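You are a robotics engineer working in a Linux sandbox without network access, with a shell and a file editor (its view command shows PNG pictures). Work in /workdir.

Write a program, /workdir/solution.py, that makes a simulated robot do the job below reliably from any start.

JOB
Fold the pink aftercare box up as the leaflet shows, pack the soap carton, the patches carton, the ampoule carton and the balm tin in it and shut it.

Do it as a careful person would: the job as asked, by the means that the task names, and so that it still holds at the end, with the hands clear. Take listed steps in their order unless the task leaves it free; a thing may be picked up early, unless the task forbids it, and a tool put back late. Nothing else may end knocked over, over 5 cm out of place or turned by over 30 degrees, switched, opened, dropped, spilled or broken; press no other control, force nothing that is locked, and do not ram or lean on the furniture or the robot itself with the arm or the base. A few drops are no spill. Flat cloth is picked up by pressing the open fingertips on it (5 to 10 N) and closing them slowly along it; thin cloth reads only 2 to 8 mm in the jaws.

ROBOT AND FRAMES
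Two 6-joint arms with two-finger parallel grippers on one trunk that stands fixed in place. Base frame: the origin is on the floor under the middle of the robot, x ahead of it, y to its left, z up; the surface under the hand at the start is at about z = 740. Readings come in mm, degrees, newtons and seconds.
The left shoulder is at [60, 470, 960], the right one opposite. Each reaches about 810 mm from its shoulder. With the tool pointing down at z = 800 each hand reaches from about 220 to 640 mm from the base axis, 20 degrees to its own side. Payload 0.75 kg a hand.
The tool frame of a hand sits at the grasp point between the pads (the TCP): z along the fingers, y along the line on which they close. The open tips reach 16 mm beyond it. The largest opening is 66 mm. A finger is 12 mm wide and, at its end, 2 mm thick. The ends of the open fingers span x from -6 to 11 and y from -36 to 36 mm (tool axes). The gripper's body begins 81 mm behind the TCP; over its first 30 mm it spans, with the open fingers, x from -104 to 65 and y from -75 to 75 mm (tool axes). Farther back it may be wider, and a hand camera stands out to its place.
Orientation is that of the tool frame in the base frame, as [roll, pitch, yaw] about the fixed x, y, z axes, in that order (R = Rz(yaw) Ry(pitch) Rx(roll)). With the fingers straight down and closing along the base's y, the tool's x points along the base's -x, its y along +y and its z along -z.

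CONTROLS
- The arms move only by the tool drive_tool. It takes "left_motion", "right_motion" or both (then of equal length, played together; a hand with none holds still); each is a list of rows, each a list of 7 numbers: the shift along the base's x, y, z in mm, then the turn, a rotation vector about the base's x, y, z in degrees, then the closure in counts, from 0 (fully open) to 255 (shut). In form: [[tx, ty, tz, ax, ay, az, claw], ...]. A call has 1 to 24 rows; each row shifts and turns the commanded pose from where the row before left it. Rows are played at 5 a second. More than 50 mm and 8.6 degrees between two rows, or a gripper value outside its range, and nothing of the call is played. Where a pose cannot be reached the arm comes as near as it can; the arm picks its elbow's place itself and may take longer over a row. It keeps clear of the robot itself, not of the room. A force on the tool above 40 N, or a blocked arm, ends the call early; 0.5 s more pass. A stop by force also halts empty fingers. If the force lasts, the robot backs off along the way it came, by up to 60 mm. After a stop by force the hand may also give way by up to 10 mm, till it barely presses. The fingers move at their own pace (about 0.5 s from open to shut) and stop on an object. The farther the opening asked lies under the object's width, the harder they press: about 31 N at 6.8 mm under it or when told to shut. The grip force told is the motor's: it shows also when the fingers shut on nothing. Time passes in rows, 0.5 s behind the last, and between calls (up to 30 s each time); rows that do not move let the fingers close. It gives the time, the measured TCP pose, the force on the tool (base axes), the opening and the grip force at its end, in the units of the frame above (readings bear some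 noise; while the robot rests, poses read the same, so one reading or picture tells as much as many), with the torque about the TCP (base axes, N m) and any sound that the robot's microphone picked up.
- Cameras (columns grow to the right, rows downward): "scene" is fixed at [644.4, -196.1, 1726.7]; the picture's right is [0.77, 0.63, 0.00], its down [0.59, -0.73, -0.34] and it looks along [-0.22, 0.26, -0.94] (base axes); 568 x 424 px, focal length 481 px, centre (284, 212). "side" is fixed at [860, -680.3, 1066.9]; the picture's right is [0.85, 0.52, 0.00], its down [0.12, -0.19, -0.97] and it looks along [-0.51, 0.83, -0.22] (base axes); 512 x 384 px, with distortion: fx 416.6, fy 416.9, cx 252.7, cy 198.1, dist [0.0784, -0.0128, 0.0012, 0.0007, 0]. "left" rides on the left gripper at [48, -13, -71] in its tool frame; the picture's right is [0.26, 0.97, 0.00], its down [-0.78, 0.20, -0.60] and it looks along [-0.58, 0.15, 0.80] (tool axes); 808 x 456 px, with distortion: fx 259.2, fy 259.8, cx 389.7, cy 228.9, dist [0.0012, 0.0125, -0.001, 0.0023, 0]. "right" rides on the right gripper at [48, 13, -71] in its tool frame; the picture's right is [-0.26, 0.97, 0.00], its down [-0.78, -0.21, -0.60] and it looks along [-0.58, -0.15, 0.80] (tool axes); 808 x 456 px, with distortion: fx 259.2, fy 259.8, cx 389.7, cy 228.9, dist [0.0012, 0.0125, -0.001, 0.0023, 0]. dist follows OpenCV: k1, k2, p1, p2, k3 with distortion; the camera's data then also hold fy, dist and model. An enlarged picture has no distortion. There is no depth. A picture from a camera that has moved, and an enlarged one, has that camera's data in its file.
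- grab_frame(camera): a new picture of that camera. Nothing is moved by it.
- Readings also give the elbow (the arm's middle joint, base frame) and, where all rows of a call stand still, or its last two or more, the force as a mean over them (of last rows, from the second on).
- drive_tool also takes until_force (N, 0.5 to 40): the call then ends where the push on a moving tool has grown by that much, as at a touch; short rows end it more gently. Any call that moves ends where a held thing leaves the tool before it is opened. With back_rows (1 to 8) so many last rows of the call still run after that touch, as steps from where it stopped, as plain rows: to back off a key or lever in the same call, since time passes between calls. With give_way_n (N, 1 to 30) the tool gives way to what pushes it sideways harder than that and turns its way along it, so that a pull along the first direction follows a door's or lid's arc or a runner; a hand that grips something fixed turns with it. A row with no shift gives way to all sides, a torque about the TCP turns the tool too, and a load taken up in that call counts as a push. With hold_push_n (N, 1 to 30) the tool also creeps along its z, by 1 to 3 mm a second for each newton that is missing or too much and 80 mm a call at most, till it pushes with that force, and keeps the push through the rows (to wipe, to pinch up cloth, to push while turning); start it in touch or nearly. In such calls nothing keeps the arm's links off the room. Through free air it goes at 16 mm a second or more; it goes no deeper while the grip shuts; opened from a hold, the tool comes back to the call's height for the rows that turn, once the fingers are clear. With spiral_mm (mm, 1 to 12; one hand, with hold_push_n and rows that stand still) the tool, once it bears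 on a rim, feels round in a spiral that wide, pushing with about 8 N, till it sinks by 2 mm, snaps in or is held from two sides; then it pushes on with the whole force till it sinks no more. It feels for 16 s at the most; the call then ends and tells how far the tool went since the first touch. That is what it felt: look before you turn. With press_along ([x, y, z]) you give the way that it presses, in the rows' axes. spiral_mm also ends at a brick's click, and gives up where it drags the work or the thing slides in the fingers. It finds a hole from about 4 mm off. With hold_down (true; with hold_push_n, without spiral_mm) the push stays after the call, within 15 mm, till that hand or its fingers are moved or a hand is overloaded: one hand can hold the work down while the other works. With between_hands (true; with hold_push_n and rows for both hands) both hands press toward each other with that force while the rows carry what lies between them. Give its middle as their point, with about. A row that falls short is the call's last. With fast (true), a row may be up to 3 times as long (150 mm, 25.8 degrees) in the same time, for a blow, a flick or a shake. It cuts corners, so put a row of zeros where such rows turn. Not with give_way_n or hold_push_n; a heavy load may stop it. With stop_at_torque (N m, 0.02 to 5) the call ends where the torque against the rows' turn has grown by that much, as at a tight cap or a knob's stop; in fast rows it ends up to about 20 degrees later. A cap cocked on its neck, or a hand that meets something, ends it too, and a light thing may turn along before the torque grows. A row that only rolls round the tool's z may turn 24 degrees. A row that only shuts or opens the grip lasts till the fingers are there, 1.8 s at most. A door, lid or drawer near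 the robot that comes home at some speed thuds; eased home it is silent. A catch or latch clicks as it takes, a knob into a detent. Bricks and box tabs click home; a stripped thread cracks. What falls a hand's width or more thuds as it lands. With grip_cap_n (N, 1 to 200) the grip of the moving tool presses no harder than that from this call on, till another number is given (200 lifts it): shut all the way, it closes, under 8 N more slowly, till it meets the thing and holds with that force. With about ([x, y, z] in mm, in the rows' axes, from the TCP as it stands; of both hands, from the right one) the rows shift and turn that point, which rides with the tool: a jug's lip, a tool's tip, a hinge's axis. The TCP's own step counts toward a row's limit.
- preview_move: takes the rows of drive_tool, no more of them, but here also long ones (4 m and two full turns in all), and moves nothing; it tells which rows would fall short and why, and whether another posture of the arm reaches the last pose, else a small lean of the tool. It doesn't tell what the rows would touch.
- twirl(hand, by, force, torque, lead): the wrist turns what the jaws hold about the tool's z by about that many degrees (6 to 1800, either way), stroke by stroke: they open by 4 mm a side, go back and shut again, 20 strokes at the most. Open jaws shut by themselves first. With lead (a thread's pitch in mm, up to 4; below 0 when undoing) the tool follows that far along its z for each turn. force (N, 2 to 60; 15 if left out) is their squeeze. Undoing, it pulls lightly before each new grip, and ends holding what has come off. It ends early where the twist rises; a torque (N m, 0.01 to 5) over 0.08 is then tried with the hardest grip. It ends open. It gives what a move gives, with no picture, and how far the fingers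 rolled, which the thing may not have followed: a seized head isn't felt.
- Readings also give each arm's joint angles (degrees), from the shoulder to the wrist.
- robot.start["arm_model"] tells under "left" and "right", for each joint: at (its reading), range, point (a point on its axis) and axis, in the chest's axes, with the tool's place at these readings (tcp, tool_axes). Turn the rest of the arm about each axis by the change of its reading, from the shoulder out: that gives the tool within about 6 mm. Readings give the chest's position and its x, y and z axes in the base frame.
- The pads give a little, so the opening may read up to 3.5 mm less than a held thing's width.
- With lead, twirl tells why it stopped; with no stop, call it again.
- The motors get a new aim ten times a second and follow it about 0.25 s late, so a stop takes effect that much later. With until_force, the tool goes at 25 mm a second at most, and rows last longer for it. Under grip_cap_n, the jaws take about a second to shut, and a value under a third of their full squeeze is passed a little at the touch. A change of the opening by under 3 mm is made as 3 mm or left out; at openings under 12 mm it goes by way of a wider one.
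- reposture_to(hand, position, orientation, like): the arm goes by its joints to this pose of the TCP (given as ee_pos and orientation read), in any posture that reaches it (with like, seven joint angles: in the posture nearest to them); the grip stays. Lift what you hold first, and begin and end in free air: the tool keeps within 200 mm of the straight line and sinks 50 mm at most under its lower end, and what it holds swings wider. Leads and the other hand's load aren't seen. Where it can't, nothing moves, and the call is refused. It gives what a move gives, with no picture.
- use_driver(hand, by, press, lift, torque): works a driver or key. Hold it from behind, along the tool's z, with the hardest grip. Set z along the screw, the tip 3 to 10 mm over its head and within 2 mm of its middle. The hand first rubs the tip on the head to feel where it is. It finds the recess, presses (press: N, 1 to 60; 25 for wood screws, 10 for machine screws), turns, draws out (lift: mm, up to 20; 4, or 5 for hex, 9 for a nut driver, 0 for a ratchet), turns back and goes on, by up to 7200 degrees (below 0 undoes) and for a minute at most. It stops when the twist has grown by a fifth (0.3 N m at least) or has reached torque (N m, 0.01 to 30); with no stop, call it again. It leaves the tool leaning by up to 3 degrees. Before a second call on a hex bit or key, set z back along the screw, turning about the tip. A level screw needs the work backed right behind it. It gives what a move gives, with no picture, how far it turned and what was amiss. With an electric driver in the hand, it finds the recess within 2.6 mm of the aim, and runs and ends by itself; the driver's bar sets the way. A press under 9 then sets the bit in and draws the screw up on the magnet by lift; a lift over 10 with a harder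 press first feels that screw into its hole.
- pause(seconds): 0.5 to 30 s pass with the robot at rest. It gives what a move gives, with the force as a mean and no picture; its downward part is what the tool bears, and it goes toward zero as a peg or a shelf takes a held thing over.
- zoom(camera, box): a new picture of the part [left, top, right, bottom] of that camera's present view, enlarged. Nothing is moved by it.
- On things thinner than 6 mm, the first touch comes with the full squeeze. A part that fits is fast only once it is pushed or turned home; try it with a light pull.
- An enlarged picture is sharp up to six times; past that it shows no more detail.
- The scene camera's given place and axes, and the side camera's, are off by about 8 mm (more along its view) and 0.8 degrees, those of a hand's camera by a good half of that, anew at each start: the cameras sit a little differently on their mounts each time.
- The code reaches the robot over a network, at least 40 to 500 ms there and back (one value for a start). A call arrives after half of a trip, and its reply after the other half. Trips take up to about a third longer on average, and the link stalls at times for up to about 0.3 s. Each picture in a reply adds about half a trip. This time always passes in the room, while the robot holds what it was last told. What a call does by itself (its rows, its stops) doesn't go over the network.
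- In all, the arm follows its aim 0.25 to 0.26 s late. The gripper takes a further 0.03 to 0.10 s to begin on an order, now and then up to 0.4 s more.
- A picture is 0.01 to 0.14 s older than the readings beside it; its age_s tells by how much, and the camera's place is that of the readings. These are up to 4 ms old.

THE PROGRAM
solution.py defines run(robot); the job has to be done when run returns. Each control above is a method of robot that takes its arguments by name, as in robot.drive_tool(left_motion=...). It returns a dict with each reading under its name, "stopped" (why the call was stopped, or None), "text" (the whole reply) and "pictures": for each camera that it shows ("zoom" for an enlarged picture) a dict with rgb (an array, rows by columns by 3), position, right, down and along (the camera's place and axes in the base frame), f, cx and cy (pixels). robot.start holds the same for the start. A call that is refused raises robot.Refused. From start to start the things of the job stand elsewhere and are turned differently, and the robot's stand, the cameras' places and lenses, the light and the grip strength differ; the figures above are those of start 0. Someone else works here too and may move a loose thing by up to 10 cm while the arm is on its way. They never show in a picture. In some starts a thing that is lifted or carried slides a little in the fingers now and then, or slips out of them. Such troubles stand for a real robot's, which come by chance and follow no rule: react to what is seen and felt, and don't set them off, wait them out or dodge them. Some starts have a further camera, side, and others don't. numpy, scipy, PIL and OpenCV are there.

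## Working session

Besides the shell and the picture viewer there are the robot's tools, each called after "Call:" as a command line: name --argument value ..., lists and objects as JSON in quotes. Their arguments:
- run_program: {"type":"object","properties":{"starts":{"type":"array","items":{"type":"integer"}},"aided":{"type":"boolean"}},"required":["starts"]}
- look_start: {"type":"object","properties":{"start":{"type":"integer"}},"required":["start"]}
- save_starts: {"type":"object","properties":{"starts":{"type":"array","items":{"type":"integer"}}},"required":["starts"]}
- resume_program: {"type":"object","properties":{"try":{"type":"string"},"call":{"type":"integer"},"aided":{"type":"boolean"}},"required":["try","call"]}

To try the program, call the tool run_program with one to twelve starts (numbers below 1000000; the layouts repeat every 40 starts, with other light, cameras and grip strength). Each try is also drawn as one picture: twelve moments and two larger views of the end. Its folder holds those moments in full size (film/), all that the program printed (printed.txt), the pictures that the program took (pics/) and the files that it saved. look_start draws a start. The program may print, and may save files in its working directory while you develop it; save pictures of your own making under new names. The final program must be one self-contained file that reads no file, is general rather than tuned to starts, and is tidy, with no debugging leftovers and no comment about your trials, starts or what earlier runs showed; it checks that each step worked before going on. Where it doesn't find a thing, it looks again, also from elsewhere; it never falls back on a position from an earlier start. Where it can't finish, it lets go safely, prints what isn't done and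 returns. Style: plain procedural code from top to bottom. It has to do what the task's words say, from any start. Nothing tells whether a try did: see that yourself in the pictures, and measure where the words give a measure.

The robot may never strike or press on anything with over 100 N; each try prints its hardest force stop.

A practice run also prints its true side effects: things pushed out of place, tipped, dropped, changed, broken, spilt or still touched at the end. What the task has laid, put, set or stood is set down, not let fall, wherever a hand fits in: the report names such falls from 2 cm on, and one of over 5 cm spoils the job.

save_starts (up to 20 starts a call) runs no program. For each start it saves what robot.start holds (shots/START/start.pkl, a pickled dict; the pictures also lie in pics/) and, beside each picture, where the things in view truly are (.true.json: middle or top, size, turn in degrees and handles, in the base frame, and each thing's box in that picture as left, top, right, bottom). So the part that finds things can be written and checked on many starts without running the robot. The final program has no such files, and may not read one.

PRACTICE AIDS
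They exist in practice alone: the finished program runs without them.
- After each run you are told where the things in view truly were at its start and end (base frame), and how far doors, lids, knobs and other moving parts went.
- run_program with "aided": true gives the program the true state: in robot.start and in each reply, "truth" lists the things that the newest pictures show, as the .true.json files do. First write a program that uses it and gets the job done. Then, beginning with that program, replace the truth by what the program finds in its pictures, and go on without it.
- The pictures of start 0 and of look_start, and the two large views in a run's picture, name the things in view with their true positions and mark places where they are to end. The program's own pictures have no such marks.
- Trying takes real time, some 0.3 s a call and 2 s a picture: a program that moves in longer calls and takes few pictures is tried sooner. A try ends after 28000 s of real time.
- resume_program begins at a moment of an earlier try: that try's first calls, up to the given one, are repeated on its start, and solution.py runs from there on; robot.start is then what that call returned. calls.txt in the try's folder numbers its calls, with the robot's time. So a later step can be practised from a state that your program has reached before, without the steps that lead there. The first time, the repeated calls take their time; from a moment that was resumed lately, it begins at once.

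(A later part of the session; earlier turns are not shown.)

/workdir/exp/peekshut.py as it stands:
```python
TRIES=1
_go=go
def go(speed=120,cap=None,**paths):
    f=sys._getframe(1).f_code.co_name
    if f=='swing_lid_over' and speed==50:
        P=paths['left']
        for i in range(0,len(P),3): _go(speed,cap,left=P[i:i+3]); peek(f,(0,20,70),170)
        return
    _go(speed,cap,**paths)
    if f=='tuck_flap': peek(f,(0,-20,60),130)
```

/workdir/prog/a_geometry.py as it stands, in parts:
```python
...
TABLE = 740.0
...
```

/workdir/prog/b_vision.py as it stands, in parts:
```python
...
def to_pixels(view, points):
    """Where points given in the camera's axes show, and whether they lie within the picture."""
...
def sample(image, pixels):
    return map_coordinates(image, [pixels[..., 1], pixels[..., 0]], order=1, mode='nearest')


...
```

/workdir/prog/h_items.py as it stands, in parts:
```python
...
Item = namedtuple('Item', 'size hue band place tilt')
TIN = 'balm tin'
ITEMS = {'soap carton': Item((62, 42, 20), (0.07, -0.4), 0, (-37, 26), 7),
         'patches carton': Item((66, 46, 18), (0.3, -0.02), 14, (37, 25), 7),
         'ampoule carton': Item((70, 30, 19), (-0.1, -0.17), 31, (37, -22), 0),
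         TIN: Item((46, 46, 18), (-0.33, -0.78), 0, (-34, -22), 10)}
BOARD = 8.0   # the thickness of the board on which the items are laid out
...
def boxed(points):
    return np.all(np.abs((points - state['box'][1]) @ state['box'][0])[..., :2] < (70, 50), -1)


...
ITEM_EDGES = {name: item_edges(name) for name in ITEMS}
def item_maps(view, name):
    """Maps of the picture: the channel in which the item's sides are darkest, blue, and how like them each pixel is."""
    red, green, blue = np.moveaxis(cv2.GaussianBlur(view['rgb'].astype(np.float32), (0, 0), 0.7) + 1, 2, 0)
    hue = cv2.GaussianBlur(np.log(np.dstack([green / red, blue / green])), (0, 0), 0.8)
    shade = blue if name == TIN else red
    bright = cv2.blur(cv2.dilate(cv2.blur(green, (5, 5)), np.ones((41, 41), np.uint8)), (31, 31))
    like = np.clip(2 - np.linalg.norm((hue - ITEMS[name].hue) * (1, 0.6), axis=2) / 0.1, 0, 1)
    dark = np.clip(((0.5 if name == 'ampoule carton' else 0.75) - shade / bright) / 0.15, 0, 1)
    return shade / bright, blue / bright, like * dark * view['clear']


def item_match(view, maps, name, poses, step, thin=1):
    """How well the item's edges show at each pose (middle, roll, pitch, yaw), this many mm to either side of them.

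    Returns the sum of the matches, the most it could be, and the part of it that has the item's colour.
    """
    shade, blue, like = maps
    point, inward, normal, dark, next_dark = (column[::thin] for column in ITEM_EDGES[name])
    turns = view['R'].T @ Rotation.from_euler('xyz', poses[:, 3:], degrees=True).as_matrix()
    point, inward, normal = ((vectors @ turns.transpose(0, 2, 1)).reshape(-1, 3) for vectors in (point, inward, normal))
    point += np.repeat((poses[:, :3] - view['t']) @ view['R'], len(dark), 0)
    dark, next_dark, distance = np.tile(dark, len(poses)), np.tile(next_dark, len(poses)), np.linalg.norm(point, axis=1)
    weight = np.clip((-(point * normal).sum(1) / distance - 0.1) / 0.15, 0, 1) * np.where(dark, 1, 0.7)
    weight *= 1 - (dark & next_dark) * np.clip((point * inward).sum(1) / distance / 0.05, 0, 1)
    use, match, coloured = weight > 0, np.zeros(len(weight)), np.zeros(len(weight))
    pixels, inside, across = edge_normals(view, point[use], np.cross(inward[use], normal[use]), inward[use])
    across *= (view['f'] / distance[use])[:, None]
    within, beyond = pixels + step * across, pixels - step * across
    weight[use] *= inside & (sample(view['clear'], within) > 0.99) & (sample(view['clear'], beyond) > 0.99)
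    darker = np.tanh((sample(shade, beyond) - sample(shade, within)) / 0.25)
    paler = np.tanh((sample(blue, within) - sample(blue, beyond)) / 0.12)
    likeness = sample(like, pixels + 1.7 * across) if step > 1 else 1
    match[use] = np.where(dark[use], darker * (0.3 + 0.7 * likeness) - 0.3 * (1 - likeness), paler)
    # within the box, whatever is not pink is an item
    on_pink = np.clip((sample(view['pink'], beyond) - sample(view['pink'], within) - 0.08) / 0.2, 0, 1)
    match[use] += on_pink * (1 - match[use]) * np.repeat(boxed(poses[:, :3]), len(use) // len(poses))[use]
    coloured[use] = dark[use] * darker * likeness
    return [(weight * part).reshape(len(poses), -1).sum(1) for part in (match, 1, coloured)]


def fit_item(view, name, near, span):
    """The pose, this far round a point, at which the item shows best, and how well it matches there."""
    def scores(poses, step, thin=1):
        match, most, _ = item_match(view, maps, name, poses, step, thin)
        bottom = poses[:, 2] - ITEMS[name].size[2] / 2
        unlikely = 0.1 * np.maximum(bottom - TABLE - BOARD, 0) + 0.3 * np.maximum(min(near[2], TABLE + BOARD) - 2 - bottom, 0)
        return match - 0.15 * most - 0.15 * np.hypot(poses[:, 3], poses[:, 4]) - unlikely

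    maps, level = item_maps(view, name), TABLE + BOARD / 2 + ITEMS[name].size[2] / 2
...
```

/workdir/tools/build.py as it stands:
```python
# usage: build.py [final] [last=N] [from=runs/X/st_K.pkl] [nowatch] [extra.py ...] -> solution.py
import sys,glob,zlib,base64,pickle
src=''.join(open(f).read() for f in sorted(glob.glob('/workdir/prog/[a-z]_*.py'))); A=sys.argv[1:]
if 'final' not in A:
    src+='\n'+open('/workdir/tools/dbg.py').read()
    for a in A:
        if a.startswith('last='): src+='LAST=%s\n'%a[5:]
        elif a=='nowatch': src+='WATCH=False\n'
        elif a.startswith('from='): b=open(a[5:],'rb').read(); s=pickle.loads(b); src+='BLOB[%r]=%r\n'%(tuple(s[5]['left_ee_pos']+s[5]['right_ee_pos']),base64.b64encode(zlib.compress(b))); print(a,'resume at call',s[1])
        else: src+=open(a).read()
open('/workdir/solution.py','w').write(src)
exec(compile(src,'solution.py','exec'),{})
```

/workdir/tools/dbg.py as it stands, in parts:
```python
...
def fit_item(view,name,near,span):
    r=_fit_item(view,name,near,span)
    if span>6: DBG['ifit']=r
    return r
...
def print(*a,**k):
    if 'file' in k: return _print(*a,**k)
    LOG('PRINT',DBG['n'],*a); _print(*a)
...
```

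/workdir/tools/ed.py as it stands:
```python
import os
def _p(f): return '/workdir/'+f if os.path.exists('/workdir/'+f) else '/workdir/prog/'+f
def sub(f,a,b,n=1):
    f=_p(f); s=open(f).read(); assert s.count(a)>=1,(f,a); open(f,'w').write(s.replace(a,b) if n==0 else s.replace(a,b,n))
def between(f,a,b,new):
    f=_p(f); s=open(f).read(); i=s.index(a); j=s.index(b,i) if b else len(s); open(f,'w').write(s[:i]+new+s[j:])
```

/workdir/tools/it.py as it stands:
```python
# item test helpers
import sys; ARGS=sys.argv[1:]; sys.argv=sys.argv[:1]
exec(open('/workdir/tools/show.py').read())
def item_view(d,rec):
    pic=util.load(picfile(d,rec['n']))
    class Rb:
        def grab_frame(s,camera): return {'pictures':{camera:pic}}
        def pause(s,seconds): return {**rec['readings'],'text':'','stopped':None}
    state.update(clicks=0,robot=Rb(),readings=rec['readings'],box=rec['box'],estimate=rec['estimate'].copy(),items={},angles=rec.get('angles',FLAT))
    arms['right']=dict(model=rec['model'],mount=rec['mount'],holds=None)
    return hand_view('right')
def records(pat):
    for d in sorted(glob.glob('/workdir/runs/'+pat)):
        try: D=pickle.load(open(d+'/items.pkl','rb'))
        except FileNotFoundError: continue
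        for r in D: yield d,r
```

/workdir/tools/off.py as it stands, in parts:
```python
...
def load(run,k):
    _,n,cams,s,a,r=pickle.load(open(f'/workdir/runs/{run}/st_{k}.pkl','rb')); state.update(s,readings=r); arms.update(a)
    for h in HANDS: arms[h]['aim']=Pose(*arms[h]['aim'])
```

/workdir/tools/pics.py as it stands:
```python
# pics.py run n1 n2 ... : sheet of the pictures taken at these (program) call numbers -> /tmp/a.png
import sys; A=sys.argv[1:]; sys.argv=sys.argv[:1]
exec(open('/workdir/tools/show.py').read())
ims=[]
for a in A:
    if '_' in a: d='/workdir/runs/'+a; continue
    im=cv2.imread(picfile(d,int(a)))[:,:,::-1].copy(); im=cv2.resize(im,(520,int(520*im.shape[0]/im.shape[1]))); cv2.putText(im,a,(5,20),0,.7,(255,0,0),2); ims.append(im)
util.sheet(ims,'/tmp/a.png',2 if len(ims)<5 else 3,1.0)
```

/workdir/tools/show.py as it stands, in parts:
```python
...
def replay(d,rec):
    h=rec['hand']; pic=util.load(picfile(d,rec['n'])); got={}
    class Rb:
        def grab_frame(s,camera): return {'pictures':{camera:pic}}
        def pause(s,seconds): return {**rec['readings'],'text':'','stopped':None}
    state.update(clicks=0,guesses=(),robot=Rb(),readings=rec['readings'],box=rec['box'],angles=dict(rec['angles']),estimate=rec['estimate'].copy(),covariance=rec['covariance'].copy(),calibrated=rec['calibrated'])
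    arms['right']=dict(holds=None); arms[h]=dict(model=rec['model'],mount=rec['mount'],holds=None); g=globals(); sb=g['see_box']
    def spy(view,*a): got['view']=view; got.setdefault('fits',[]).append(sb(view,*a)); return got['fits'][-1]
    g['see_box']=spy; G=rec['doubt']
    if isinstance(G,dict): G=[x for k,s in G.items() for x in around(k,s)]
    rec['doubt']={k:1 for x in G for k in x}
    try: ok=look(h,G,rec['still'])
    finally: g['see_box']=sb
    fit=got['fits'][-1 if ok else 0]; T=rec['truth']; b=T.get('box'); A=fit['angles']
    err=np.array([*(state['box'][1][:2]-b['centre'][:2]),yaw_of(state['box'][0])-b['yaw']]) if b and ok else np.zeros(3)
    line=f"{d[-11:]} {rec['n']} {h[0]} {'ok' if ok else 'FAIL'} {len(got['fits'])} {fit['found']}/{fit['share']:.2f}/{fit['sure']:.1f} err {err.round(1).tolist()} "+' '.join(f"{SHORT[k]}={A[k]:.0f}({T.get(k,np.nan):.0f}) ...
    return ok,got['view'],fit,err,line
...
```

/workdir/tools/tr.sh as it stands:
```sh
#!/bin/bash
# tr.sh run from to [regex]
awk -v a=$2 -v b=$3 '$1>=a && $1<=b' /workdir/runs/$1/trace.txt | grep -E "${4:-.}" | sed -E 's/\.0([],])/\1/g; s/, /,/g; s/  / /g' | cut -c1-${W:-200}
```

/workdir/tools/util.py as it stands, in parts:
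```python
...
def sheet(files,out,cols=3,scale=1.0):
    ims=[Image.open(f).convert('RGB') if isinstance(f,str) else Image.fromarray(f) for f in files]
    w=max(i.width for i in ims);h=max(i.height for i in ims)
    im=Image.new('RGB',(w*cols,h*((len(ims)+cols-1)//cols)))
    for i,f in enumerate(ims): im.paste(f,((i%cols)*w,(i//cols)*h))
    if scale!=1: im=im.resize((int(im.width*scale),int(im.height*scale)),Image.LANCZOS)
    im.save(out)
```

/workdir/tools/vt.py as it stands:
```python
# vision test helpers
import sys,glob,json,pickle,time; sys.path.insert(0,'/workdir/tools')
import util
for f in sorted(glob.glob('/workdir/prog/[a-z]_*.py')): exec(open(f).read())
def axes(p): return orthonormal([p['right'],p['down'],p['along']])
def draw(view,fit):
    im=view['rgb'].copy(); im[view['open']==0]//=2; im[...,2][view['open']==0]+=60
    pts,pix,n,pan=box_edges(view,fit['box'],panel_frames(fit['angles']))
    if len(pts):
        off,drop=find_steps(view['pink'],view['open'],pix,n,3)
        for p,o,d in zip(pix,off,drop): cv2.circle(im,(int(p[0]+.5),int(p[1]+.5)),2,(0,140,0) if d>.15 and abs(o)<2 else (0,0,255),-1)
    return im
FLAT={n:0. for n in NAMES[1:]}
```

```bash
cd /workdir && cat > /tmp/t.py <<'E'
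exec(open('/workdir/tools/it.py').read())
d='/workdir/runs/072_start19'; L={r['n']:r for r in pickle.load(open(d+'/items.pkl','rb'))}
r=L[788]; v=item_view(d,r); name=r['name']; t=r['truth']['ampoule']; print(t)
maps=item_maps(v,name); ims=[]
p=fit_item(v,name,r['near'],42)[0]
for q in (p,np.r_[np.array(t['centre'])+(-1,2.5,0),0,0,t['yaw']]):
    print(q.round(1),np.ravel(item_match(v,maps,name,q[None],1.5)))
    im=cv2.resize(v['rgb'][20:240,280:480],None,fx=3,fy=3,interpolation=cv2.INTER_CUBIC); R=Rotation.from_euler('xyz',q[3:],degrees=True).as_matrix()
    px=to_pixels(v,(ITEM_EDGES[name][0]@R.T+q[:3]-v['t'])@v['R'])[0]
    for u in px: cv2.circle(im,tuple(np.round((u-(280,20)+.33)*3).astype(int).tolist()),2,(255,0,0),-1)
    ims.append(im)
ims.append(cv2.resize(np.dstack([(maps[2]*255).astype(np.uint8)]*3)[20:240,280:480],None,fx=3,fy=3))
util.sheet(ims,'/tmp/a.png',3,0.8)
E
python /tmp/t.py
```

```text
{'name': 'ampoule carton', 'centre': [485.0, -71.0, 757.0], 'size': [70.0, 30.0, 19.0], 'yaw': -43.0, 'tilt': 0, 'foot_top_z': [748.0, 767.0]}
[ 4.862e+02 -7.080e+01  7.532e+02  5.000e-01  4.000e-01  1.364e+02] [ 7.63900771 19.02048837  8.38271695]
[484.  -68.5 757.    0.    0.  -43. ] [ 6.71282016 20.17884474  7.45911142]
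```

View /tmp/a.png

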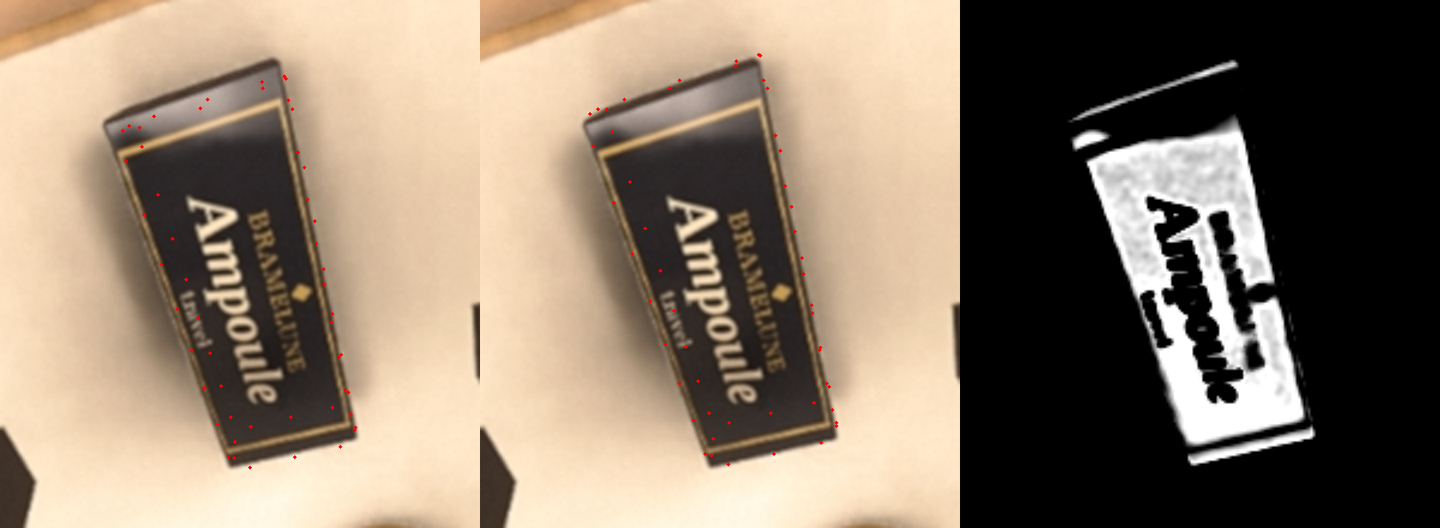

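```bash
cd /workdir && python - <<'E'
exec(open('tools/ed.py').read())
sub('prog/h_items.py','''    red, green, blue = np.moveaxis(cv2.GaussianBlur(view['rgb'].astype(np.float32), (0, 0), 0.7) + 1, 2, 0)
''','''    # the black ampoule carton has gold lines close to its edges, which are taken out
    rgb = cv2.morphologyEx(view['rgb'], cv2.MORPH_OPEN, np.ones((5, 5), np.uint8)) if name == AMPOULE else view['rgb']
    red, green, blue = np.moveaxis(cv2.GaussianBlur(rgb.astype(np.float32), (0, 0), 0.7) + 1, 2, 0)
''')
sub('prog/h_items.py',"TIN = 'balm tin'","AMPOULE, TIN = 'ampoule carton', 'balm tin'")
sub('prog/h_items.py',"'ampoule carton': Item","AMPOULE: Item")
sub('prog/h_items.py',"name == 'ampoule carton'","name == AMPOULE")
E
python tools/showi.py 072_start19 all | cut -c13- | grep ampo; time python tools/evali.py '058*'
```

```text
676 find_item ampoule carton 10/23/10 err [0.0, 3.0, -2.0, -0.0]
679 see_item ampoule carton 13/26/13 err [-1.0, 2.0, -0.0, -0.0]
756 see_item ampoule carton 12/26/12 err [-1.0, 3.0, -0.0, -0.0]
773 see_item ampoule carton 13/26/14 err [-1.0, 3.0, -1.0, -1.0]
776 rake ampoule carton 11/26/12 err [-1.0, 2.0, 0.0, -0.0]
785 see_item ampoule carton 13/26/13 err [-0.0, 2.0, -1.0, -0.0]
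788 pick_up ampoule carton 9/19/9 err [1.0, -0.0, -5.0, -0.0]
801 pack ampoule carton 26/26/0 err [-0.0, 2.0, -1.0, -1.0]
805 see_item ampoule carton 12/16/-0 err [8.0, 31.0, 9.0, 89.0]
808 see_item ampoule carton 21/26/0 err [-1.0, 3.0, 0.0, -0.0]
811 find_item ampoule carton 9/20/0 err [60.0, 48.0, -1.0, 89.0]
814 find_item ampoule carton 8/18/2 err [34.0, 61.0, -2.0, -88.0]
817 find_item ampoule carton 4/12/4 err [433.0, -321.0, -1.0, 0.0]
820 find_item ampoule carton -1/5/0 err [123.0, 111.0, 3.0, -51.0]
823 find_item ampoule carton 10/13/1 err [10.0, 19.0, 4.0, -3.0]
826 find_item ampoule carton 20/26/0 err [-1.0, 4.0, -1.0, -1.0]multiprocessing.pool.RemoteTraceback: 
"""
Traceback (most recent call last):
  File "/workdir/tools/evali.py", line 4, in job
    d,r=a; v=item_view(d,r); out=[]
             ~~~~~~~~~^^^^^
  File "<string>", line 5, in item_view
  File "<string>", line 7, in picfile
IndexError: list index out of range
"""

The above exception was the direct cause of the following exception:

Traceback (most recent call last):
  File "/workdir/tools/evali.py", line 13, in <module>
    with Pool(2) as P: out=sum(P.map(job,list(records(ARGS[0]))),[])
                               ~~~~~^^^^^^^^^^^^^^^^^^^^^^^^^^^^
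IndexError: list index out of range

real	0m0.559s
user	0m0.609s
sys	0m0.118s
```

```bash
cd /workdir && for d in runs/058_start0 runs/069_start19 runs/072_start19; do ls $d/pics | wc -l; done; df -h /workdir | tail -1; cat > /tmp/t.py <<'E'
exec(open('/workdir/tools/it.py').read())
d='/workdir/runs/072_start19'; L={r['n']:r for r in pickle.load(open(d+'/items.pkl','rb'))}
import inspect
src=open('/workdir/prog/h_items.py').read(); i=src.index('def item_match'); j=src.index('def fit_item')
exec(src[i:j].replace('def item_match','def im2').replace("return [(weight * part)","return pixels,weight[use],match[use]\n    [(weight * part)"))
ims=[]
for n in (788,785):
    r=L[n]; v=item_view(d,r); name=r['name']; t=r['truth']['ampoule']
    maps=item_maps(v,name); p=fit_item(v,name,r['near'],42)[0]
    for q in (p,np.r_[np.array(t['centre'])+(-1,2.5,0),0,0,t['yaw']]):
        px,w,m=im2(v,maps,name,q[None],1.5); c=px.mean(0).astype(int); x0,y0=max(0,c[0]-100),max(0,c[1]-100)
        print(q.round(1).tolist(),(w*m).sum(),w.sum())
        im=cv2.resize(np.dstack([np.clip(maps[0]*200,0,255),np.clip(maps[0]*200,0,255),np.clip(maps[0]*200+maps[2]*100,0,255)]).astype(np.uint8)[y0:y0+200,x0:x0+200],None,fx=2,fy=2,interpolation=cv2.INTER_CUBIC)
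        for u,a,b in zip(px,w,m): cv2.circle(im,tuple(np.round((u-(x0,y0)+.25)*2).astype(int).tolist()),int(1+2*a),(int(255*(1-max(0,b))),int(255*max(0,b)),0),-1)
        ims.append(im)
util.sheet(ims,'/tmp/a.png',4,1)
E
python /tmp/t.py
```

```text
0
290
90
/dev/vda        252G  2.6G   79G   4% /
[486.4, -71.0, 752.5, -0.0, -0.1, 136.5] 8.648335441528204 19.0
[484.0, -68.5, 757.0, 0.0, 0.0, -43.0] 7.01815660344849 20.178844741544903
[484.5, -68.9, 756.1, 0.5, 0.3, 136.8] 13.14899088523526 26.0
[484.0, -68.5, 757.0, 0.0, 0.0, -43.0] 10.593633392538202 26.0ls: cannot access 'runs/058_start0/pics': No such file or directory
```

View /tmp/a.png

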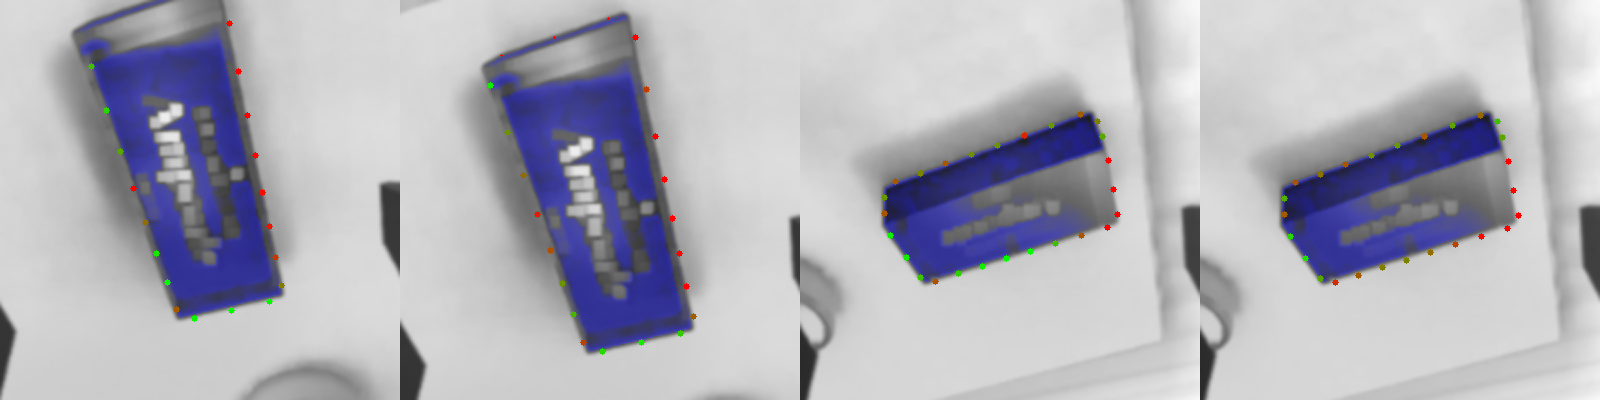

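```bash
cd /workdir && python - <<'E'
exec(open('tools/ed.py').read())
between('prog/h_items.py','    # the black ampoule carton has gold','    hue = cv2','''    red, green, blue = np.moveaxis(cv2.GaussianBlur(view['rgb'].astype(np.float32), (0, 0), 0.7) + 1, 2, 0)
''')
sub('prog/h_items.py',"likeness = sample(like, pixels + 1.7 * across) if step > 1 else 1","likeness = np.maximum(*(sample(like, pixels + depth * across) for depth in (1.7, 4))) if step > 1 else 1")
sub('prog/h_items.py',"(0.5 if name == AMPOULE","(0.57 if name == AMPOULE")
sub('prog/h_items.py',"darker = np.tanh((sample(shade, beyond) - sample(shade, within)) / 0.25)","darker = np.tanh((sample(shade, beyond) - sample(shade, within)) / 0.25)")
E
python tools/showi.py 072_start19 all | cut -c13- | grep -v '^8[12]'; for d in $(ls -d runs/069*/items.pkl | cut -d/ -f2); do python tools/showi.py $d all; done
```

```text
664 find_item soap carton 28/35/16 err [-1.0, 2.0, -0.0, -0.0]
667 see_item soap carton 28/35/17 err [-0.0, 3.0, -1.0, -0.0]
670 find_item patches carton 19/47/13 err [-2.0, 2.0, 1.0, 2.0]
673 see_item patches carton 18/42/14 err [0.0, 2.0, -3.0, -1.0]
676 find_item ampoule carton 14/23/14 err [0.0, 3.0, -2.0, -0.0]
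679 see_item ampoule carton 19/26/19 err [-1.0, 2.0, -0.0, -0.0]
682 find_item balm tin 23/39/6 err [0.0, 2.0, -2.0, 0.0]
685 see_item balm tin 24/39/8 err [-0.0, 2.0, -1.0, 0.0]
688 see_item soap carton 28/35/16 err [-1.0, 3.0, -1.0, 0.0]
691 pick_up soap carton 12/18/0 err [-1.0, 4.0, 1.0, -1.0]
704 pack soap carton 19/21/0 err [-1.0, 3.0, 2.0, 1.0]
708 see_item patches carton 20/42/15 err [-2.0, 0.0, 3.0, -0.0]
711 see_item balm tin 24/39/7 err [-0.0, 2.0, -1.0, 0.0]
714 pick_up balm tin 24/38/8 err [-2.0, 1.0, 1.0, 0.0]
724 see_item patches carton 16/26/9 err [-1.0, 1.0, -1.0, -1.0]
727 rake patches carton 21/42/15 err [-1.0, 1.0, 0.0, 0.0]
736 see_item patches carton 20/38/14 err [-1.0, 2.0, -1.0, 0.0]
739 pick_up patches carton 12/23/4 err [-2.0, 2.0, 3.0, 1.0]
752 pack patches carton 23/24/0 err [-1.0, 3.0, 2.0, -0.0]
756 see_item ampoule carton 17/26/18 err [-1.0, 3.0, -0.0, -0.0]
759 see_item balm tin 22/39/7 err [-2.0, 2.0, -0.0, 0.0]
762 pick_up balm tin 24/38/8 err [-2.0, 2.0, -0.0, 0.0]
773 see_item ampoule carton 18/26/19 err [-1.0, 3.0, -0.0, -0.0]
776 rake ampoule carton 15/26/16 err [-1.0, 2.0, 0.0, 0.0]
785 see_item ampoule carton 18/26/18 err [-0.0, 2.0, -1.0, -0.0]
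788 pick_up ampoule carton 14/22/14 err [-1.0, 2.0, -2.0, -0.0]
801 pack ampoule carton 22/22/-1 err [-1.0, 3.0, -2.0, 0.0]
805 see_item ampoule carton 13/26/4 err [1.0, 8.0, 9.0, 4.0]
808 see_item ampoule carton 20/26/-1 err [-1.0, 3.0, 1.0, 0.0]
069_start14 788 find_item soap carton 27/35/16 err [0.0, 1.0, -1.0, 2.0]
069_start14 791 see_item soap carton 27/35/16 err [1.0, 1.0, -1.0, 0.0]
069_start14 794 find_item patches carton 19/38/15 err [2.0, 4.0, -4.0, 1.0]
069_start14 797 see_item patches carton 19/26/12 err [2.0, 1.0, -2.0, 1.0]
069_start14 800 find_item ampoule carton 14/25/15 err [-1.0, 1.0, -1.0, 2.0]
069_start14 803 see_item ampoule carton 20/26/21 err [1.0, 1.0, -1.0, 1.0]
069_start14 806 find_item balm tin 24/39/8 err [2.0, 2.0, -3.0, 0.0]
069_start14 809 see_item balm tin 25/39/9 err [2.0, 1.0, -1.0, 0.0]
069_start14 812 see_item soap carton 28/35/16 err [1.0, 1.0, -1.0, 1.0]
069_start14 815 pick_up soap carton 16/23/3 err [2.0, 2.0, 0.0, -0.0]
069_start14 828 pack soap carton 21/24/0 err [1.0, 2.0, 0.0, 1.0]
069_start14 832 see_item soap carton 33/35/5 err [1.0, 0.0, 1.0, 1.0]
069_start14 835 see_item patches carton 19/26/11 err [1.0, 1.0, -2.0, 0.0]
069_start14 838 see_item balm tin 25/39/9 err [2.0, 1.0, -2.0, 0.0]
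069_start14 841 pick_up balm tin 26/38/10 err [1.0, 1.0, -0.0, 0.0]
069_start14 851 see_item patches carton 22/42/16 err [1.0, 0.0, -1.0, 1.0]
069_start14 854 rake patches carton 8/8/0 err [11.0, 2.0, 0.0, -0.0]
069_start14 858 see_item patches carton 20/26/12 err [1.0, 1.0, -2.0, 1.0]
069_start14 861 rake patches carton 7/8/0 err [3.0, -0.0, -2.0, 1.0]
069_start14 865 see_item patches carton 22/42/16 err [1.0, 1.0, -0.0, 1.0]
069_start14 868 rake patches carton 8/8/0 err [11.0, 3.0, 0.0, -0.0]
069_start14 872 see_item patches carton 22/42/16 err [1.0, 1.0, -1.0, 1.0]
069_start14 875 rake patches carton 8/8/0 err [3.0, 0.0, -1.0, -0.0]
069_start14 879 see_item patches carton 22/42/17 err [1.0, 1.0, -2.0, 1.0]
069_start14 882 rake patches carton 8/8/0 err [13.0, 3.0, -1.0, 1.0]
069_start14 886 see_item patches carton 19/26/12 err [1.0, 1.0, -2.0, 0.0]
069_start14 889 rake patches carton 8/9/0 err [8.0, 3.0, 2.0, -1.0]
069_start14 893 see_item patches carton 19/26/12 err [1.0, 1.0, -2.0, 0.0]
069_start14 896 rake patches carton 8/9/0 err [9.0, 3.0, 2.0, -1.0]
069_start14 900 see_item patches carton 22/42/16 err [1.0, 1.0, -1.0, 1.0]
069_start14 903 rake patches carton 8/9/0 err [8.0, 3.0, 2.0, -1.0]
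069_start14 907 see_item patches carton 20/26/12 err [1.0, 1.0, -2.0, 1.0]
069_start14 910 rake patches carton 8/8/0 err [14.0, 3.0, -2.0, 1.0]
069_start14 914 see_item patches carton 22/42/16 err [1.0, 1.0, -1.0, 1.0]
069_start14 917 rake patches carton 8/8/0 err [12.0, 3.0, -1.0, 1.0]
069_start14 921 see_item patches carton 20/26/12 err [1.0, 1.0, -2.0, 1.0]
069_start14 924 rake patches carton 8/8/0 err [12.0, 2.0, -0.0, 1.0]
069_start14 935 see_item patches carton 22/42/17 err [1.0, 1.0, -1.0, 1.0]
069_start14 938 rake patches carton 8/8/0 err [3.0, -0.0, -1.0, 1.0]
069_start14 942 see_item patches carton 21/42/16 err [1.0, 1.0, -0.0, 1.0]
069_start14 945 rake patches carton 8/8/0 err [10.0, 3.0, 0.0, -0.0]
069_start14 949 see_item patches carton 21/42/16 err [0.0, 0.0, 0.0, 1.0]
069_start14 952 rake patches carton 8/9/0 err [7.0, 3.0, 3.0, 0.0]
069_start14 961 see_item patches carton 21/26/13 err [1.0, 1.0, -2.0, 0.0]
069_start14 964 pick_up patches carton 13/23/4 err [0.0, 2.0, 3.0, 1.0]
069_start15 657 find_item soap carton 34/45/22 err [-6.0, -3.0, 1.0, -1.0]
069_start15 660 see_item soap carton 28/35/15 err [-6.0, -2.0, 0.0, 0.0]
069_start15 663 find_item patches carton 23/42/17 err [-6.0, -3.0, 0.0, 0.0]
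069_start15 666 see_item patches carton 19/26/10 err [-5.0, -1.0, -1.0, 0.0]
069_start15 669 find_item ampoule carton 23/26/23 err [-6.0, -3.0, 0.0, -4.0]
069_start15 672 see_item ampoule carton 22/26/22 err [-5.0, -2.0, 0.0, 0.0]
069_start15 675 find_item balm tin 22/39/6 err [-5.0, -2.0, -0.0, 0.0]
069_start15 678 see_item balm tin 25/39/8 err [-5.0, -2.0, -1.0, 0.0]
069_start15 681 see_item soap carton 28/35/15 err [-6.0, -2.0, 0.0, 0.0]
069_start15 684 pick_up soap carton 14/17/0 err [-6.0, -1.0, -1.0, 1.0]
069_start15 697 pack soap carton 17/17/0 err [-7.0, -0.0, 3.0, 0.0]
069_start15 701 see_item soap carton 33/35/4 err [-6.0, -3.0, 0.0, 1.0]
069_start15 704 see_item patches carton 19/26/10 err [-5.0, -1.0, -1.0, -0.0]
069_start15 707 see_item balm tin 25/39/9 err [-6.0, -2.0, -0.0, 0.0]
069_start15 710 pick_up balm tin 26/38/10 err [-7.0, -1.0, 1.0, 0.0]
069_start15 721 see_item patches carton 20/26/11 err [-5.0, -1.0, -1.0, -0.0]
069_start15 724 rake patches carton 8/8/0 err [-5.0, -0.0, -1.0, 0.0]
069_start15 733 see_item patches carton 20/26/12 err [-5.0, -1.0, -1.0, 0.0]
069_start15 736 pick_up patches carton 15/20/6 err [-7.0, 0.0, 4.0, 1.0]
069_start15 740 see_item patches carton 20/26/12 err [-5.0, -1.0, -1.0, 0.0]
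069_start15 743 pick_up patches carton 15/23/6 err [-7.0, 1.0, 6.0, 1.0]
069_start15 780 see_item patches carton 21/42/16 err [-6.0, -2.0, 1.0, -0.0]
069_start15 783 pick_up patches carton 15/20/6 err [-7.0, -0.0, 4.0, 1.0]
069_start15 787 see_item patches carton 20/26/11 err [-5.0, -2.0, -1.0, -0.0]
069_start15 790 pick_up patches carton 15/21/6 err [-7.0, 0.0, 5.0, 1.0]
069_start19 685 find_item soap carton 28/35/16 err [-1.0, 2.0, -0.0, -0.0]
069_start19 688 see_item soap carton 28/35/17 err [-0.0, 2.0, -1.0, -0.0]
069_start19 691 find_item patches carton 19/47/13 err [-2.0, 2.0, 1.0, 2.0]
069_start19 694 see_item patches carton 19/42/14 err [-1.0, 2.0, -0.0, -0.0]
069_start19 697 find_item ampoule carton 14/22/14 err [-1.0, 2.0, -1.0, -0.0]
069_start19 700 see_item ampoule carton 18/26/18 err [-1.0, 2.0, -0.0, -0.0]
069_start19 704 find_item balm tin 23/39/6 err [1.0, 2.0, -2.0, 0.0]
069_start19 707 see_item balm tin 24/39/8 err [-0.0, 1.0, -1.0, 0.0]
069_start19 710 see_item soap carton 28/35/16 err [-1.0, 3.0, -1.0, -0.0]
069_start19 713 pick_up soap carton 12/17/0 err [-1.0, 3.0, -1.0, 2.0]
069_start19 726 pack soap carton 18/25/0 err [-1.0, 2.0, 2.0, 1.0]
069_start19 730 see_item patches carton 19/42/15 err [-1.0, 1.0, 0.0, -0.0]
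069_start19 733 see_item balm tin 24/39/8 err [-0.0, 2.0, -1.0, 0.0]
069_start19 736 pick_up balm tin 23/38/8 err [-2.0, 2.0, 0.0, 0.0]
069_start19 747 see_item patches carton 19/42/14 err [-1.0, 1.0, -1.0, -0.0]
069_start19 750 rake patches carton 8/8/0 err [0.0, 1.0, -1.0, 0.0]
069_start19 759 see_item patches carton 20/38/13 err [-1.0, 1.0, 2.0, 1.0]
069_start19 762 pick_up patches carton 12/21/3 err [-2.0, 1.0, 3.0, 1.0]
069_start19 798 see_item patches carton 19/38/13 err [-2.0, 2.0, 1.0, 1.0]
069_start19 801 pick_up patches carton 13/21/4 err [-3.0, 3.0, 4.0, 0.0]
```

```bash
cd /workdir && python - <<'E'
exec(open('tools/ed.py').read())
between('prog/h_items.py','        bottom = poses[:, 2]','        return match - 0.15','''        bottom = poses[:, 2] - ITEMS[name].size[2] / 2
        unlikely = (0.3 * np.maximum(min(near[2], TABLE + BOARD) - 2 - bottom, 0)
                    + np.where(boxed(poses[:, :3]), 0.1, 0.6) * np.maximum(bottom - TABLE - BOARD, 0))
''')
E
python tools/showi.py 072_start19 all | cut -c13- | grep 'pick_up\|pack'; python tools/showi.py 069_start15 736 743 783 790 069_start19 762 801; python tools/build.py from=runs/072_start19/st_13.pkl exp/peekshut.py
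```

```text
691 pick_up soap carton 12/17/0 err [-1.0, 3.0, -1.0, 1.0]
704 pack soap carton 19/21/0 err [-1.0, 3.0, 2.0, 1.0]
714 pick_up balm tin 23/38/7 err [-2.0, 2.0, -0.0, 0.0]
739 pick_up patches carton 12/20/3 err [-0.0, 2.0, -2.0, -0.0]
752 pack patches carton 23/24/0 err [-1.0, 3.0, 2.0, -0.0]
762 pick_up balm tin 24/38/8 err [-2.0, 2.0, -0.0, 0.0]
788 pick_up ampoule carton 14/22/14 err [-1.0, 2.0, -1.0, -0.0]
801 pack ampoule carton 22/22/-1 err [-1.0, 3.0, -2.0, 0.0]
069_start15 736 pick_up patches carton 13/21/3 err [-7.0, -0.0, 2.0, 0.0]
069_start15 743 pick_up patches carton 13/20/4 err [-6.0, -0.0, 3.0, 1.0]
069_start15 783 pick_up patches carton 13/21/4 err [-7.0, -0.0, 3.0, 0.0]
069_start15 790 pick_up patches carton 13/21/4 err [-7.0, -0.0, 2.0, 0.0]
069_start19 762 pick_up patches carton 12/22/3 err [-0.0, 2.0, -2.0, -1.0]
069_start19 801 pick_up patches carton 12/20/3 err [-1.0, 3.0, -2.0, -1.0]
from=runs/072_start19/st_13.pkl resume at call 752
```

Call:
resume_program --try "072_start19" --call 752 --aided true

```text
start 19: the program ran to its end; ended at 1694 s after 131 calls; force stops 0; side effects: none; picture: runs/073_start19/film.png
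truly, at the start (base frame, mm): pink aftercare box middle [367.0, 133.0, 741.0], turned -46.0 degrees; soap carton middle [457.0, -101.0, 758.0], turned -43.0 degrees; pink aftercare box inside top [368.0, 134.0, 743.0], turned -46.0 degrees; patches carton middle [605.0, -89.0, 757.0], turned -43.0 degrees; ampoule carton middle [533.0, -20.0, 757.0], turned -43.0 degrees; balm tin middle [530.0, -169.0, 757.0], turned -43.0 degrees; pink aftercare box right front ear middle [377.0, -12.0, 741.0], turned to -0.0 degrees (shut 90.0, open 0.0); pink aftercare box left side middle [290.0, 214.0, 741.0], turned to -0.0 degrees (shut 90.0, open 0.0); pink aftercare box front wall middle [300.0, 69.0, 741.0], turned to -0.0 degrees (shut 90.0, open 0.0); pink aftercare box left front ear middle [223.0, 150.0, 741.0], turned to -0.0 degrees (shut 90.0, open 0.0); pink aftercare box wall top middle [279.0, 49.0, 741.0], turned to -0.0 degrees (shut 90.0, open 0.0); pink aftercare box back wall middle [434.0, 196.0, 741.0], turned to -0.0 degrees (shut 90.0, open 0.0); pink aftercare box left back ear middle [357.0, 277.0, 741.0], turned to 0.0 degrees (shut 90.0, open 0.0); pink aftercare box inner wall middle [259.0, 30.0, 741.0], turned to -0.0 degrees (shut 90.0, open 0.0); pink aftercare box right side middle [444.0, 52.0, 741.0], turned to -0.0 degrees (shut 90.0, open 0.0); aftercare board middle [531.0, -95.0, 744.0], turned -43.0 degrees
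truly, at the end (base frame, mm): pink aftercare box middle [362.0, 80.0, 741.0], turned -42.0 degrees; soap carton middle [352.0, 124.0, 753.0], turned -42.0 degrees; pink aftercare box inside top [363.0, 81.0, 743.0], turned -42.0 degrees; patches carton middle [410.0, 76.0, 752.0], turned -41.0 degrees; ampoule carton middle [377.0, 38.0, 752.0], turned -42.0 degrees; balm tin middle [327.0, 89.0, 761.0], turned -33.0 degrees; pink aftercare box left back ear middle [362.0, 166.0, 767.0], turned to 89.5 degrees (shut 90.0, open 0.0); pink aftercare box left lid wing middle [304.0, 139.0, 770.0], turned to 88.0 degrees (shut 90.0, open 0.0); pink aftercare box left side middle [298.0, 138.0, 767.0], turned to 89.7 degrees (shut 90.0, open 0.0); pink aftercare box back wall middle [407.0, 130.0, 767.0], turned to 88.7 degrees (shut 90.0, open 0.0); pink aftercare box lid middle [366.0, 85.0, 789.0], turned to 94.3 degrees (shut 90.0, open 0.0); pink aftercare box wall top middle [320.0, 33.0, 793.0], turned to 77.8 degrees (shut 90.0, open 0.0); pink aftercare box right back ear middle [448.0, 88.0, 767.0], turned to 89.5 degrees (shut 90.0, open 0.0); pink aftercare box inner wall middle [322.0, 36.0, 769.0], turned to 101.2 degrees (shut 90.0, open 0.0); pink aftercare box lid flap middle [325.0, 39.0, 765.0], turned to 85.6 degrees (shut 90.0, open 0.0); pink aftercare box front wall middle [317.0, 30.0, 767.0], turned to 89.6 degrees (shut 90.0, open 0.0)
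truly, parts that move: pink aftercare box right front ear turns from 90 (shut) to 0 (open) degrees: -0 at the start, -0 to 89.6 on the way, 89.6 at the end; pink aftercare box left side turns from 90 (shut) to 0 (open) degrees: -0 at the start, -0 to 89.7 on the way, 89.7 at the end; pink aftercare box front wall turns from 90 (shut) to 0 (open) degrees: -0 at the start, -0 to 90.1 on the way, 89.6 at the end; pink aftercare box left front ear turns from 90 (shut) to 0 (open) degrees: -0 at the start, -0 to 89.6 on the way, 89.6 at the end; pink aftercare box wall top turns from 90 (shut) to 0 (open) degrees: -0 at the start, -0 to 80.6 on the way, 77.8 at the end; pink aftercare box back wall turns from 90 (shut) to 0 (open) degrees: -0 at the start, -0.7 to 90.5 on the way, 88.7 at the end; pink aftercare box left back ear turns from 90 (shut) to 0 (open) degrees: 0 at the start, 0 to 90.2 on the way, 89.5 at the end; pink aftercare box inner wall turns from 90 (shut) to 0 (open) degrees: -0 at the start, -0 to 101.2 on the way, 101.2 at the end
```

```bash
cd /workdir && cat runs/073*/log.txt | cut -c1-220
```

```text
STEP 13 pack the ampoule carton call 752 t 1480
 item 757 see_item ampo  17/26/18 in box [181,121,7] err [-1,3,-0,-0] 
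 item 760 see_item balm  23/39/7 in box [184,10,7] err [-2,2,-1,0] 
 item 763 pick_up balm  24/38/9 in box [184,10,8] err [-2,2,-0,0] 
   pick_up 765 balm tin -> True 
   move_aside 770 balm tin ampoule carton 75 -> True 
 item 774 see_item ampo  18/26/19 in box [181,121,7] err [-1,3,-1,-0] 
 item 777 rake ampo  16/26/17 in box [181,121,7] err [-1,3,-0,-0] 
   rake 782 ampoule carton 75 ->  
 item 786 see_item ampo  18/26/18 in box [183,51,7] err [-0,3,-1,-1] 
 item 789 pick_up ampo  14/22/14 in box [183,51,5] err [-0,3,-2,-1] 
   pick_up 791 ampoule carton -> True 
 look 795 put_in_box r   54/0.89/1.1 [319,27,-46] err [-1,2,0] nudge 0.1 
 item 802 pack ampo  22/22/-5 in box [39,-26,1] err [-1,3,-2,-0] 
STEP 14 pack the balm tin call 802 t 1563
 item 806 see_item balm  24/39/8 in box [281,70,7] err [-0,2,-1,0] 
 item 809 pick_up balm  24/38/8 in box [280,69,8] err [-1,2,-0,0] 
   pick_up 811 balm tin -> True 
 look 815 put_in_box r   69/0.90/2.2 [320,27,-47] err [3,6,0] nudge 0.3 
 item 822 pack balm  36/41/4 in box [-31,-22,9] err [-0,1,-3,0] 31
 item 826 see_item balm  28/41/4 in box [-33,-21,8] err [-0,3,-4,0] 31
STEP 15 shut the lid call 826 t 1602
 look 832 hold_front r   55/1.00/1.9 [315,26,-46] err [-2,5,1] nudge 0.0 fl=61(53)
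 look 843 shut_lid r   267/0.90/0.5 [362,85,-42] err [-1,5,0] nudge 0.2 iw=96(101) fl=61(53)
 look 847 shut_lid l   193/0.97/1.0 [363,86,-42] err [-0,6,0] nudge 0.4 bw=39(39) lid=3(4) fl=61(53)
   ~ swing_lid_over 854 wt78 fw90 iw101 lid6 rfe90 fl53 rw83 lw86 bw64 ls89 [365,83,-41,0]
   ~ swing_lid_over 856 wt78 fw90 iw101 lid9 rfe90 fl53 rw83 bw88 lw86 rbe89 [365,83,-41,0]
   ~ swing_lid_over 858 wt78 fw90 iw101 lid40 bw90 rfe90 rbe90 lbe90 rw83 lw86 [365,83,-41,0]
   ~ swing_lid_over 860 wt78 fw90 iw101 bw90 lid50 rfe90 rbe90 lbe90 fl53 rw86 [365,82,-41,0]
   swing_lid_over 860 ->  
   ~ tuck_flap 862 fl53 bw90 lid50 rbe90 lbe90 wt78 rw86 lw86 rs89 ls89 [365,82,-42,0]
   ~ tuck_flap 864 fl98 bw90 lid54 wt78 rbe90 lbe90 iw101 fw90 rw87 lw87 [365,82,-42,0]
   ~ tuck_flap 867 bw87 lid82 rbe89 wt78 lbe89 fl93 fw90 iw101 rw87 lw87 [365,83,-42,0]
   ~ tuck_flap 869 bw89 lid94 rbe90 lbe90 wt78 fw90 iw101 fl86 rw88 lw88 [365,83,-42,0]
   ~ tuck_flap 871 bw89 lid94 rbe90 lbe90 wt78 fw90 iw101 fl86 rw88 lw88 [365,83,-42,0]
   ~ tuck_flap 873 lid94 bw89 wt78 rbe90 fw90 lbe90 iw101 fl86 rfe90 rw88 [362,80,-42,0]
   ~ tuck_flap 875 wt78 fw90 iw101 fl86 rfe90 lid94 rw88 rs90 lw88 ls90 [362,80,-42,0]
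   tuck_flap 875 ->  
   ~ shut_lid 878 lid94 bw89 rbe90 lbe90 wt78 rw88 lw88 rs90 ls90 iw101 [362,80,-42,0]
 look 881 shut_lid l   128/0.92/1.9 [368,85,-41] err [6,5,1] nudge 0.0 iw=96(101) bw=89(89) lid=90(94) fl=87(nan)
END call 882 t 1694
   ~ end 883 lbe90 lw88 ls90 bw89 lid94 wt78 rbe90 iw101 fl86 fw90 [362,80,-42,0]
```

```bash
cd /workdir && python tools/pics.py 072_start19 801 073_start19 809 815 822 826 883; tools/tr.sh 073_start19 809 822
```

```text
810 pick_up r [281.7,68.5,16.6] off [1.8,-0.2,0.7] F [0,1,2] w 62.0/62 g 0.1
811 pick_up r [281.7,67.3,13] off [1.8,-1.5,-2.9] F [1,4,1] w 44.6/46 g 8.5
812 put_in_box r [281.4,67.7,78.8] off [1.5,-1.1,-1.3] F [-1,-1,-3] w 44.6/46 g 7.7
813 travel r [-39.7,-2.4,88.8] off [0.3,-2.4,-1.7] F [1,-1,2] w 44.6/46 g 8.1
814 look l [-177.3,183,243] off [-0.6,1.9,-1] F [-4,-0,-2] w 66.0/66 g 0.0 r [-39.7,-2.4,88.8] off [0.3,-2.4,-1.7] F [-0,-1,2] w 44.6/46 g 7.3
816 put_in_box r [-32.1,-23.3,75.7] off [1.9,-1.3,-0.8] F [-4,11,-2] w 44.6/46 g 7.9
817 set_down r [-32.5,-23.4,18.7] off [1.5,-1.5,0.2] F [-0,-0,4] w 44.8/46 g 8.6
818 set_down r [-32.7,-23.1,14.7] off [1.3,-1.2,4.2] F [3,-4,10] w 44.8/46 g 7.8
819 set_down r [-31.8,-25.1,8.2] off [2.1,-3,-2.3] F [2,-2,-2] w 49.6/50 g 0.0
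820 set_down r [-34.2,-23.2,85.6] off [-0.2,-1.1,0.1] F [0,-0,-4] w 49.6/50 g 0.1
821 look_for l [-181,179.2,243] off [-0.7,1.9,-1] F [-3,-0,-1] w 66.0/66 g 0.1 r [-34.2,-23.3,85.9] off [-0.2,-1.2,0.4] F [1,-1,-3] w 49.6/50 g 0.0
```

View /tmp/a.png

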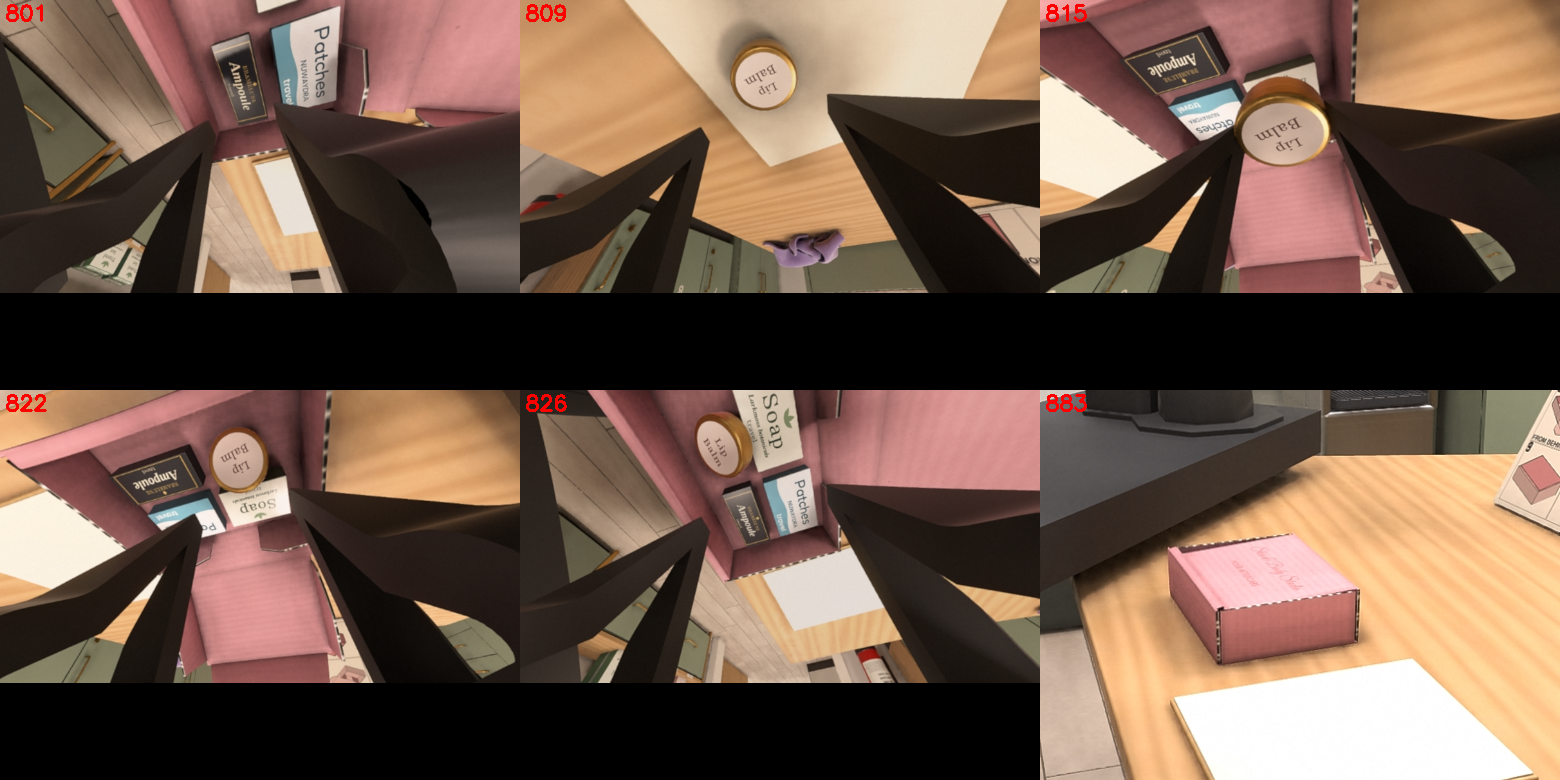

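```bash
cd /workdir && sed -i "s/arms\[h\]=dict(model=rec\['model'\],mount=rec\['mount'\],holds=None)/arms[h]=dict(model=rec['model'],mount=rec['mount'],holds=h=='right' and rec['readings']['right_grip_force']>4)/" tools/show.py && python tools/show.py 073_start19 815 795 072_start19 697 745
```

```text
073_start19 815 r ok 1 69/0.90/2.2 err [3.4, 6.3, 0.3] 
073_start19 795 r ok 1 54/0.89/1.1 err [-1.4, 2.2, 0.0] 
072_start19 697 r ok 1 66/0.73/1.1 err [-1.1, 3.1, -0.0] 
072_start19 745 r ok 1 74/0.71/1.0 err [-1.1, 2.9, 0.0] 
```

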